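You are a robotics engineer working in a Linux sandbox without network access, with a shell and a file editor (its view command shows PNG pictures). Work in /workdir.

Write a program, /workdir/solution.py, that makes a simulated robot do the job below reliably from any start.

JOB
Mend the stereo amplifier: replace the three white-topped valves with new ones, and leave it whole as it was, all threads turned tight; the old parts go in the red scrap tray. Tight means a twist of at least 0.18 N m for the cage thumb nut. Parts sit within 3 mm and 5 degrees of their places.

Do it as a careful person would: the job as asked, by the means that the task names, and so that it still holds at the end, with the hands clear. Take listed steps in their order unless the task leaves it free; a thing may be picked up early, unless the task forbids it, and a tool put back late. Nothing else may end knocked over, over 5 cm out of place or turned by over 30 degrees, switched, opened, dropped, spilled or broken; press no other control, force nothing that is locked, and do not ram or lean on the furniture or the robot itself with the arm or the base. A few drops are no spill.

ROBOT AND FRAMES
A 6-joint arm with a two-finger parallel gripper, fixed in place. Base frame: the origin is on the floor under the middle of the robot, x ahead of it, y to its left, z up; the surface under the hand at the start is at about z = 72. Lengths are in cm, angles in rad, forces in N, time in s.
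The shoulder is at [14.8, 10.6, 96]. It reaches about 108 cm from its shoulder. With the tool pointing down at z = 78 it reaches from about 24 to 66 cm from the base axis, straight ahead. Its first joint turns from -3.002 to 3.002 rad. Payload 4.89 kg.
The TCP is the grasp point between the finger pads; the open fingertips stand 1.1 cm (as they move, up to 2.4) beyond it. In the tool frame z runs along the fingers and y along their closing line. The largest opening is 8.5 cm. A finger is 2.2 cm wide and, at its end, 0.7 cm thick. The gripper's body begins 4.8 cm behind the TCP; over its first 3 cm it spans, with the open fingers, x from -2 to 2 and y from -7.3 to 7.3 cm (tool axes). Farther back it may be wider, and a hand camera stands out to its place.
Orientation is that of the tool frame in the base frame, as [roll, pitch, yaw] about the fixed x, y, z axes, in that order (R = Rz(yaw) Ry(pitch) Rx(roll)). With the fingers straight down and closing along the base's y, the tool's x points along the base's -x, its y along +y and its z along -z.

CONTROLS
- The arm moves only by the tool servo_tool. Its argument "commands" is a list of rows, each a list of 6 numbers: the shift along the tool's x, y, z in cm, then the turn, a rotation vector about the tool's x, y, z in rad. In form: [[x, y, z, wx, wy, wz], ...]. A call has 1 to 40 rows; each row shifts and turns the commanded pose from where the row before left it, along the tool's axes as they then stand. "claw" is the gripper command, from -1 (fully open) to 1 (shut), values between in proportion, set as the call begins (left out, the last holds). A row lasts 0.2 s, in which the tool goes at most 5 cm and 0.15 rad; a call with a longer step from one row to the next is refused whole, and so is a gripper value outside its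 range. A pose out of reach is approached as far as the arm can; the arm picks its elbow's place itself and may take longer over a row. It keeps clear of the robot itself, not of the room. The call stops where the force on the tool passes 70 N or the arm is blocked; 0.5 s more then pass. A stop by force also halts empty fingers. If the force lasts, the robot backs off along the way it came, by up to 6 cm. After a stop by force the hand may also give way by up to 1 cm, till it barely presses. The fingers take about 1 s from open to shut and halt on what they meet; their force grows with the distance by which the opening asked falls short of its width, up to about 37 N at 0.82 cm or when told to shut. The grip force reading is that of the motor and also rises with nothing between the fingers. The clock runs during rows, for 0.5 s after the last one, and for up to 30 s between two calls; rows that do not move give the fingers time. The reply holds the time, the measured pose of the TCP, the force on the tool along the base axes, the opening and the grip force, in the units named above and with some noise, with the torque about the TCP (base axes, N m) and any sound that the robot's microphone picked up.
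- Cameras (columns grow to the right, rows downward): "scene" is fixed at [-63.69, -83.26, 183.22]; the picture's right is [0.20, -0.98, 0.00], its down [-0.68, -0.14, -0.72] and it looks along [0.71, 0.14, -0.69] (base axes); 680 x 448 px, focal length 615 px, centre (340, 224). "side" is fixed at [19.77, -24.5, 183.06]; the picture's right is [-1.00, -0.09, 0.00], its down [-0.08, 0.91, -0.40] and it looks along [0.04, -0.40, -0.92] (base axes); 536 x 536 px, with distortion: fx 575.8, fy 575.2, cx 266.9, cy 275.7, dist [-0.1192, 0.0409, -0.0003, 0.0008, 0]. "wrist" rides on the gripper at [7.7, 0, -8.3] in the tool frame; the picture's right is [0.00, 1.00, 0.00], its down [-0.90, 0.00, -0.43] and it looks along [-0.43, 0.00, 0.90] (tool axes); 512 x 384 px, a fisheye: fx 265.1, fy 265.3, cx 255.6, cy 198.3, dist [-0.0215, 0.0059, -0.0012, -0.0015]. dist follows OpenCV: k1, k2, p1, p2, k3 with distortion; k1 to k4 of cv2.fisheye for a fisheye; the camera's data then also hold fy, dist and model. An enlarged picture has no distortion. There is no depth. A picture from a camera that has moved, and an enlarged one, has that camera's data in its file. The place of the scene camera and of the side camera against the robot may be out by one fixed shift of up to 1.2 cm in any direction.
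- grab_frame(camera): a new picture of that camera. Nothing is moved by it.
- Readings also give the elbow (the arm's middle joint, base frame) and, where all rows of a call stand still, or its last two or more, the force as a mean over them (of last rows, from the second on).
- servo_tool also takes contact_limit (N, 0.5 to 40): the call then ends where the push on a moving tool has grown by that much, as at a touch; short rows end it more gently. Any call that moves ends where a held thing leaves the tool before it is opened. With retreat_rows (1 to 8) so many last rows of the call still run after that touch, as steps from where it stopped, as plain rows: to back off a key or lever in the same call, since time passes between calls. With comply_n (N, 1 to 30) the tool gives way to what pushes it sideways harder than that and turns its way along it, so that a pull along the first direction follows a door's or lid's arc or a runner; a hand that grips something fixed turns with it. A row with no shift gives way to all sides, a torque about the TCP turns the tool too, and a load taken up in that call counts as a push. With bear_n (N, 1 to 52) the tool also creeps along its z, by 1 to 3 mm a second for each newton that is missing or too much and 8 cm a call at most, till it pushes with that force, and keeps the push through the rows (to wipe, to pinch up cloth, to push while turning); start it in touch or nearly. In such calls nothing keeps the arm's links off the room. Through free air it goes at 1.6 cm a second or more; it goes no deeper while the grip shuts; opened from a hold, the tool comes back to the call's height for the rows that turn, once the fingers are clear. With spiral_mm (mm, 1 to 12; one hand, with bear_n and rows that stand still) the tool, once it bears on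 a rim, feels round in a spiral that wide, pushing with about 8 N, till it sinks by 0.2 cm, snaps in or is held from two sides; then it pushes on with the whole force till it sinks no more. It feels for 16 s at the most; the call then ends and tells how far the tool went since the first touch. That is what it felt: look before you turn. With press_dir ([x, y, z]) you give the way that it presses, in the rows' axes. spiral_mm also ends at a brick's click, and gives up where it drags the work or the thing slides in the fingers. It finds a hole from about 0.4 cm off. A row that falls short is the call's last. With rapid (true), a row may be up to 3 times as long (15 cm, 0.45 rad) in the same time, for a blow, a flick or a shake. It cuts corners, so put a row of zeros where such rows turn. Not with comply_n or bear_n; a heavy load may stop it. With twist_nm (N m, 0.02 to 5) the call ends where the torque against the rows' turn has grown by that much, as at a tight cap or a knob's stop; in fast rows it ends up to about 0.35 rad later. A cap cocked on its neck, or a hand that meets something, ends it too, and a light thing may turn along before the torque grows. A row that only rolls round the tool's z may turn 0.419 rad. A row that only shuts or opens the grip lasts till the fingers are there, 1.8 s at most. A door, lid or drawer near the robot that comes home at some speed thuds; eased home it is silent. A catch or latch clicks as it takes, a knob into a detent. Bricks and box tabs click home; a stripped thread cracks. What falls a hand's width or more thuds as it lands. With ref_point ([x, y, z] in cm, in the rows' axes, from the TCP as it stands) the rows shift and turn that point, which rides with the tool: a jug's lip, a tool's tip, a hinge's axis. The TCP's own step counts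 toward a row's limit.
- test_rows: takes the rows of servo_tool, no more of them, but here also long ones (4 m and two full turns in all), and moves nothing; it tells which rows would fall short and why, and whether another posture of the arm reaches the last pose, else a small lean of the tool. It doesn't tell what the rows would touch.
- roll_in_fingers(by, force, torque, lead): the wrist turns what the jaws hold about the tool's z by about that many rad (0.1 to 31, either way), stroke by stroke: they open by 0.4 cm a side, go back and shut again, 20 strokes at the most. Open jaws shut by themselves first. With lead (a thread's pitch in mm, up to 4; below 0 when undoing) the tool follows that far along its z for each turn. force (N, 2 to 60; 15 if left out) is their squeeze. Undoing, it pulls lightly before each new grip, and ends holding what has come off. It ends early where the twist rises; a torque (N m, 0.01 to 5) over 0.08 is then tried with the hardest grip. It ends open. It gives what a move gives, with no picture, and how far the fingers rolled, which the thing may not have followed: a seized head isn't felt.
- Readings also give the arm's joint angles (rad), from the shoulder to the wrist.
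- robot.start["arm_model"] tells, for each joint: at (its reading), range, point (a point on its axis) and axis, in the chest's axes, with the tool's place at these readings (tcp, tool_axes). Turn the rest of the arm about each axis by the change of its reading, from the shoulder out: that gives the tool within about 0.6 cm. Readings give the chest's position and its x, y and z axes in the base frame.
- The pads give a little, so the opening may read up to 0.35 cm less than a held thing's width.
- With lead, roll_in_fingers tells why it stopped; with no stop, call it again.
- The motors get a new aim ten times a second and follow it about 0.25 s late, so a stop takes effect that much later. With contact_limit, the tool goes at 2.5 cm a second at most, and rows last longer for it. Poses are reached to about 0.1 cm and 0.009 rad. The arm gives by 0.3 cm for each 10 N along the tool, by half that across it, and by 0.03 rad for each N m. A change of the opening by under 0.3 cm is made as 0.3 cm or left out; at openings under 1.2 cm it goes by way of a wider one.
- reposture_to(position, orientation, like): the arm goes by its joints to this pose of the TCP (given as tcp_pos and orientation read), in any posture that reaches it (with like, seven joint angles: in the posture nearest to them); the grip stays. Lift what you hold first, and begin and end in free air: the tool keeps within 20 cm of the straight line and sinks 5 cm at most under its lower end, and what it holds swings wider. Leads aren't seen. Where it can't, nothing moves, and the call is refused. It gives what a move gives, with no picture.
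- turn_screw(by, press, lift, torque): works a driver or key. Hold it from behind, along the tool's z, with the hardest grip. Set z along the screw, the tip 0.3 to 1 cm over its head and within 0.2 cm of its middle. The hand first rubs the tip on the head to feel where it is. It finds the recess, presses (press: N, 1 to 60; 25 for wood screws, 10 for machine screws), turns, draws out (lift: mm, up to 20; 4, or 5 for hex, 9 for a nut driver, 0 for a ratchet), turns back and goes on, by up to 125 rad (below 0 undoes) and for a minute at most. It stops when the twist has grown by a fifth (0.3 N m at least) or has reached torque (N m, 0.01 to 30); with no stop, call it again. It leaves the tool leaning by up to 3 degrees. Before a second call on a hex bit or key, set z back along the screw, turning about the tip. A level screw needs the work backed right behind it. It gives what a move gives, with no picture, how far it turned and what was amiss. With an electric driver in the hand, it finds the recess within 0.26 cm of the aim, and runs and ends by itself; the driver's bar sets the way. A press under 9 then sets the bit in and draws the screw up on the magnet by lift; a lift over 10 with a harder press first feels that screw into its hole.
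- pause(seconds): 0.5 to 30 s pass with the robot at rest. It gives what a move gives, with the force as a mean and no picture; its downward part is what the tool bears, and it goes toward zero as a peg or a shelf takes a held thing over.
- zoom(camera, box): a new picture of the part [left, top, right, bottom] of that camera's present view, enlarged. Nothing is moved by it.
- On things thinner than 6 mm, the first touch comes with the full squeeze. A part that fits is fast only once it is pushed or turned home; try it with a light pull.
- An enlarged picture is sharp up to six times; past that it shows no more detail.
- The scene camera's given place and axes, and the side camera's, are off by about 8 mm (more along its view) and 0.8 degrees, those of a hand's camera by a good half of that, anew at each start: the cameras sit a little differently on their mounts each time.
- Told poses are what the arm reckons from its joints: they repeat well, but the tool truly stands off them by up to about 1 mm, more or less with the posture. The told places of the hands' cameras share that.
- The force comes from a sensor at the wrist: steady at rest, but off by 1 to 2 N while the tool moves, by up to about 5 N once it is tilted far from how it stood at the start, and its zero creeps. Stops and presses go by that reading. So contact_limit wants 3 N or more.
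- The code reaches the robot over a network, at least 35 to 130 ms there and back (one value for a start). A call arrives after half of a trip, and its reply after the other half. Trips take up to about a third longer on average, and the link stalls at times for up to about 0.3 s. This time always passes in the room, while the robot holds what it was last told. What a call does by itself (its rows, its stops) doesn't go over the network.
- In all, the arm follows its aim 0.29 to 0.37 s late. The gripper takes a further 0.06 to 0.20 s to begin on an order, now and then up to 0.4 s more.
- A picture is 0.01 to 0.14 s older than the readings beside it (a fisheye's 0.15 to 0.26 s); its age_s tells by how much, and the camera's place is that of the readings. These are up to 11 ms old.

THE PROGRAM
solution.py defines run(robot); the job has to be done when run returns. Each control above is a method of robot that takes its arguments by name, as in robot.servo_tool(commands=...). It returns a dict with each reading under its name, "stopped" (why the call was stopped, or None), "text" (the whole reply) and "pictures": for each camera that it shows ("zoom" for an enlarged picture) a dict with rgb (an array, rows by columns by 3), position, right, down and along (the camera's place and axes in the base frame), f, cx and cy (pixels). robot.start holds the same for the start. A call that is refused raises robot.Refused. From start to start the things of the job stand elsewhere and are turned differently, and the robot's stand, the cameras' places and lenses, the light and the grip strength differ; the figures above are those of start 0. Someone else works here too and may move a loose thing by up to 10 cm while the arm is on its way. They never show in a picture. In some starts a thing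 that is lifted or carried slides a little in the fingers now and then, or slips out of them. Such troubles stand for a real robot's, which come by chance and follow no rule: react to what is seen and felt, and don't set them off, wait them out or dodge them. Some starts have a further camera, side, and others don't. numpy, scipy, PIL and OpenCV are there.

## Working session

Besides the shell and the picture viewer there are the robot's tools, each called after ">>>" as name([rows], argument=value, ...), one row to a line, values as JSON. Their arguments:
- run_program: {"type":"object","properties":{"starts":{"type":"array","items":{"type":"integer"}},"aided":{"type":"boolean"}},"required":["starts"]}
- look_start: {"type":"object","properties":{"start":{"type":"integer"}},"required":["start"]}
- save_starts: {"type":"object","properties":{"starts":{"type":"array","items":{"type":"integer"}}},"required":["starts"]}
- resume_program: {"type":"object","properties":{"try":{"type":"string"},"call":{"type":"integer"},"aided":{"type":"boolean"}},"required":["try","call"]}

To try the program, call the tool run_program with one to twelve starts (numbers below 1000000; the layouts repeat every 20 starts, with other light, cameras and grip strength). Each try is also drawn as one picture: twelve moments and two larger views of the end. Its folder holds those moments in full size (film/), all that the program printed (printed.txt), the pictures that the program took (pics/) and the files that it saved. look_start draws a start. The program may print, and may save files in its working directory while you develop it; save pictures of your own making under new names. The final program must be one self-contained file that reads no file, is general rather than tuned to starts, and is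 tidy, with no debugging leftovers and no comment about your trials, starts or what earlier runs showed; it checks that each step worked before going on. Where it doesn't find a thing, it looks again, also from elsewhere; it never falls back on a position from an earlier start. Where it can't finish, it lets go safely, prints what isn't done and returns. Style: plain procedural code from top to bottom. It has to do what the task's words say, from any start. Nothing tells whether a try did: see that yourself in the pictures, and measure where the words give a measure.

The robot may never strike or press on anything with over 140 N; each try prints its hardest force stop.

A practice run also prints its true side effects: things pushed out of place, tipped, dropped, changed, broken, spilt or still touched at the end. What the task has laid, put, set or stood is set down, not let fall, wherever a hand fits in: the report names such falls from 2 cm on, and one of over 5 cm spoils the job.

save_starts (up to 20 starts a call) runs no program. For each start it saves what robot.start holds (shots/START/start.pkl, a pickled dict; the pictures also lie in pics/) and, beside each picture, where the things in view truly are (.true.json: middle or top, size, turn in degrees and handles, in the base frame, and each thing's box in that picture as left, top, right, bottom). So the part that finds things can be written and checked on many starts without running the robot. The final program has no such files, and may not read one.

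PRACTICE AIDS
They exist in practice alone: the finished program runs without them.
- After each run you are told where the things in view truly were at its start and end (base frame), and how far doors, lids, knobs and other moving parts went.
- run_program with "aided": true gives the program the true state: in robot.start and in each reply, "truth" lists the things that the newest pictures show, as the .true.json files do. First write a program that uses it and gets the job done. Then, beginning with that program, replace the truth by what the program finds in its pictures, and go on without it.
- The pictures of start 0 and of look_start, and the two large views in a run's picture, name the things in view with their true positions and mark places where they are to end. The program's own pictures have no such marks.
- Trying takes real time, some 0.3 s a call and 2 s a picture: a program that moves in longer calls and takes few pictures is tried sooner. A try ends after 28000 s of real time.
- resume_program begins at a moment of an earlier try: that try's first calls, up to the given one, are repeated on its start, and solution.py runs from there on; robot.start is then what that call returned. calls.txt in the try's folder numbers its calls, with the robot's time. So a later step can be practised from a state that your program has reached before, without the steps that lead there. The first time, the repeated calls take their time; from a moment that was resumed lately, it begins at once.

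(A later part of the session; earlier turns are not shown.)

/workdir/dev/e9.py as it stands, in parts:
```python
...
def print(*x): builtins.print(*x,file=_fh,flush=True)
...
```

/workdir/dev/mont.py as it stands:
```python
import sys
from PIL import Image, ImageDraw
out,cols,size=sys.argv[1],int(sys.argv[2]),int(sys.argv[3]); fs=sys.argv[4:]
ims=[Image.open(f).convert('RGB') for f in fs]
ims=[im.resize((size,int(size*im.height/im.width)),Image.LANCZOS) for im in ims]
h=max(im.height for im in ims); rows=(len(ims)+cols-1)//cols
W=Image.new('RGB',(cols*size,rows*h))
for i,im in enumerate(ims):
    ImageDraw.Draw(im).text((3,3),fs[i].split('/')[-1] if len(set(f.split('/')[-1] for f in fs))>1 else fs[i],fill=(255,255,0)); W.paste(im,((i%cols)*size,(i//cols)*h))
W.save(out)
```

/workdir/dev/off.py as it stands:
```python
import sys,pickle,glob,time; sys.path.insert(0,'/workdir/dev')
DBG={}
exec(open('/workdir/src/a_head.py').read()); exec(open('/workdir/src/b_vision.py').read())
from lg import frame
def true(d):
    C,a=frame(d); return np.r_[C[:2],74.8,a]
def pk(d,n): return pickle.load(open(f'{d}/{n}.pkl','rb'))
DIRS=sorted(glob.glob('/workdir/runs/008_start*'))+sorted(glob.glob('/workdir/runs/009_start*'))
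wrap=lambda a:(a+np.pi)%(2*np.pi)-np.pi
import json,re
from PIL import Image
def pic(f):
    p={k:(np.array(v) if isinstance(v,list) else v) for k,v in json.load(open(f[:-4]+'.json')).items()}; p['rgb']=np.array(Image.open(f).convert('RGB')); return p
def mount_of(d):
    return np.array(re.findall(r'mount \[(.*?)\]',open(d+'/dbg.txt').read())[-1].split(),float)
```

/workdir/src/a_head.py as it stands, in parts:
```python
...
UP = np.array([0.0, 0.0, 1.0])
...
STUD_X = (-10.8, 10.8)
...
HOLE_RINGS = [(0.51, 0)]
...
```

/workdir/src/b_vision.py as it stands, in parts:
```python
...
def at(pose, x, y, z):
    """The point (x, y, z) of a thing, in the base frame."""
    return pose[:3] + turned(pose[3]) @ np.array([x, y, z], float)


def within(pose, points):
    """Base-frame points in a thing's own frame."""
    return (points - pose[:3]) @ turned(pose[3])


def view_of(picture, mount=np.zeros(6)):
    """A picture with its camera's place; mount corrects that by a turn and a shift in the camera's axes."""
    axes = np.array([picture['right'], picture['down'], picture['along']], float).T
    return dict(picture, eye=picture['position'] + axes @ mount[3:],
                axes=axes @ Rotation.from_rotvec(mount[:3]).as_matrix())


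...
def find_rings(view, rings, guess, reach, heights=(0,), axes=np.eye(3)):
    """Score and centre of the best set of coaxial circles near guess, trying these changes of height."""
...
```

View /workdir/v/m.png

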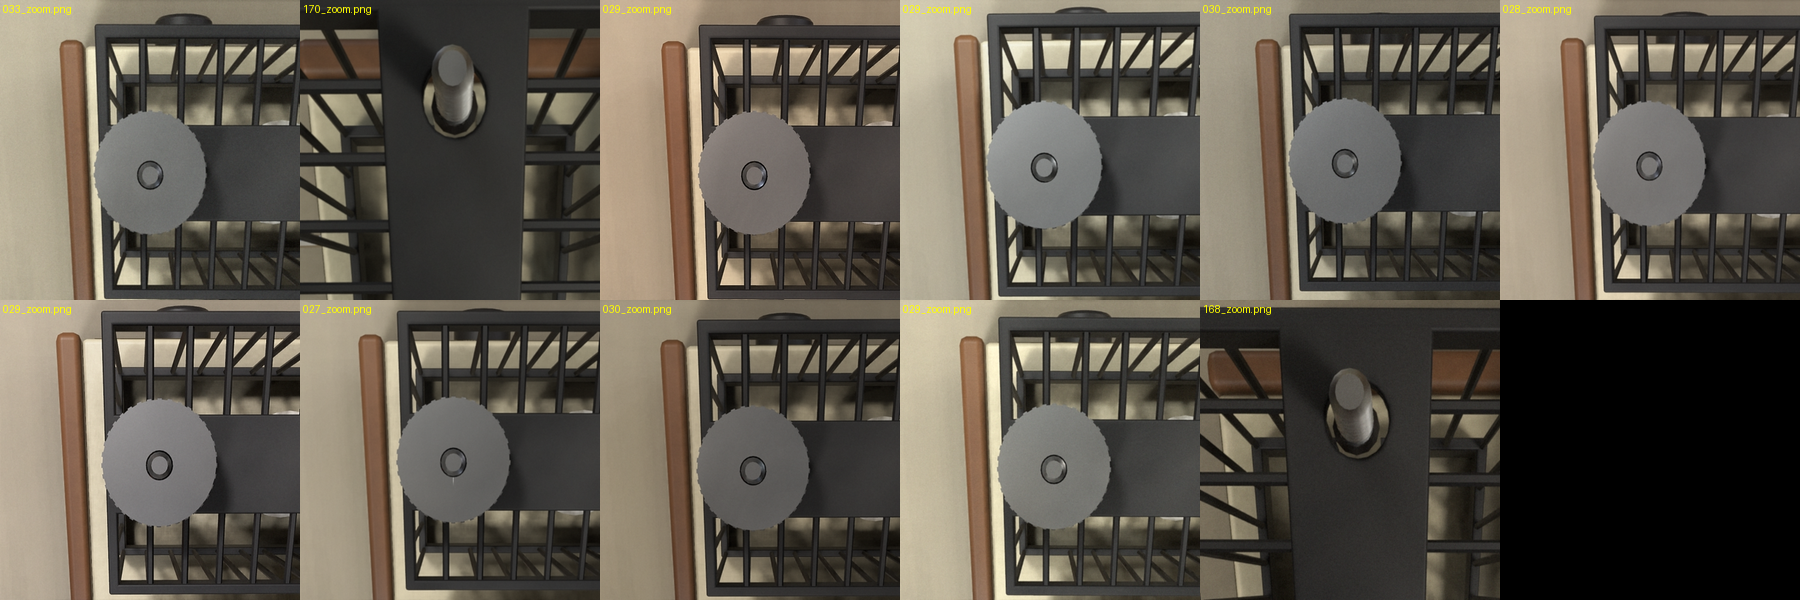

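```bash
cd /workdir; cat > dev/t9.py <<'E'
from off import *
np.set_printoptions(precision=2,suppress=True,linewidth=200)
import os
keep=[]
for d in sorted(glob.glob('/workdir/runs/009_start*'))[:6]:
    amp=true(d)
    for n in ('hole','cage0','cage4'):
        if not os.path.exists(f'{d}/{n}.pkl'): continue
        v=view_of(pk(d,n)[0]); e=within(amp,v['eye']); 
        g=at(amp,STUD_X[int(e[0]>0)],0,15.1)
        print(d[-7:],n,e,find_rings(v,HOLE_RINGS,g,1.2)[0],find_rings(v,[(1.4,0)],g+1.4*UP,1)[0])
        if n=='hole': Image.fromarray(v['rgb']).save(f'/workdir/v/h{len(keep)}.png'); keep.append(f'/workdir/v/h{len(keep)}.png')
os.system('python3 /workdir/dev/mont.py /workdir/v/m.png 6 300 '+' '.join(keep))
E
cd dev; python3 t9.py
```

```text
start11 hole [10.8  -0.08 32.51] 0.83861417 0.17145291
start11 cage0 [-7.67 -0.11 26.7 ] 0.45923752 0.2454887
start11 cage4 [-7.69 -0.06 29.48] 0.39656982 0.22006392
start12 hole [10.8   0.04 32.54] 0.8718962 0.1866476
start12 cage0 [-7.66  0.   26.65] 0.49032766 0.24587306
start12 cage4 [-7.62 -0.1  29.41] 0.39805424 0.23560822
start13 hole [10.84 -0.01 32.53] 0.856182 0.17316982
start13 cage0 [-7.63 -0.03 26.74] 0.43793246 0.24206933
start13 cage4 [-7.61 -0.1  29.51] 0.42934465 0.1975755
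start14 hole [10.8  -0.04 32.53] 0.8769075 0.22370128
start14 cage0 [-7.67  0.01 26.67] 0.41542646 0.2580213
start14 cage4 [-7.72 -0.08 29.46] 0.43583685 0.25426307
start16 hole [10.77  0.01 32.48] 0.83811426 0.21174933
start16 cage0 [-7.76 -0.04 26.65] 0.37862098 0.2448296
start16 cage4 [-7.82 -0.11 29.41] 0.47877225 0.20801029
start17 hole [10.7   0.05 32.51] 0.8249808 0.22785151
start17 cage0 [-7.72 -0.03 26.65] 0.3780482 0.22810012
start17 cage4 [-7.58 -0.02 29.63] 0.24996853 0.15771815
```

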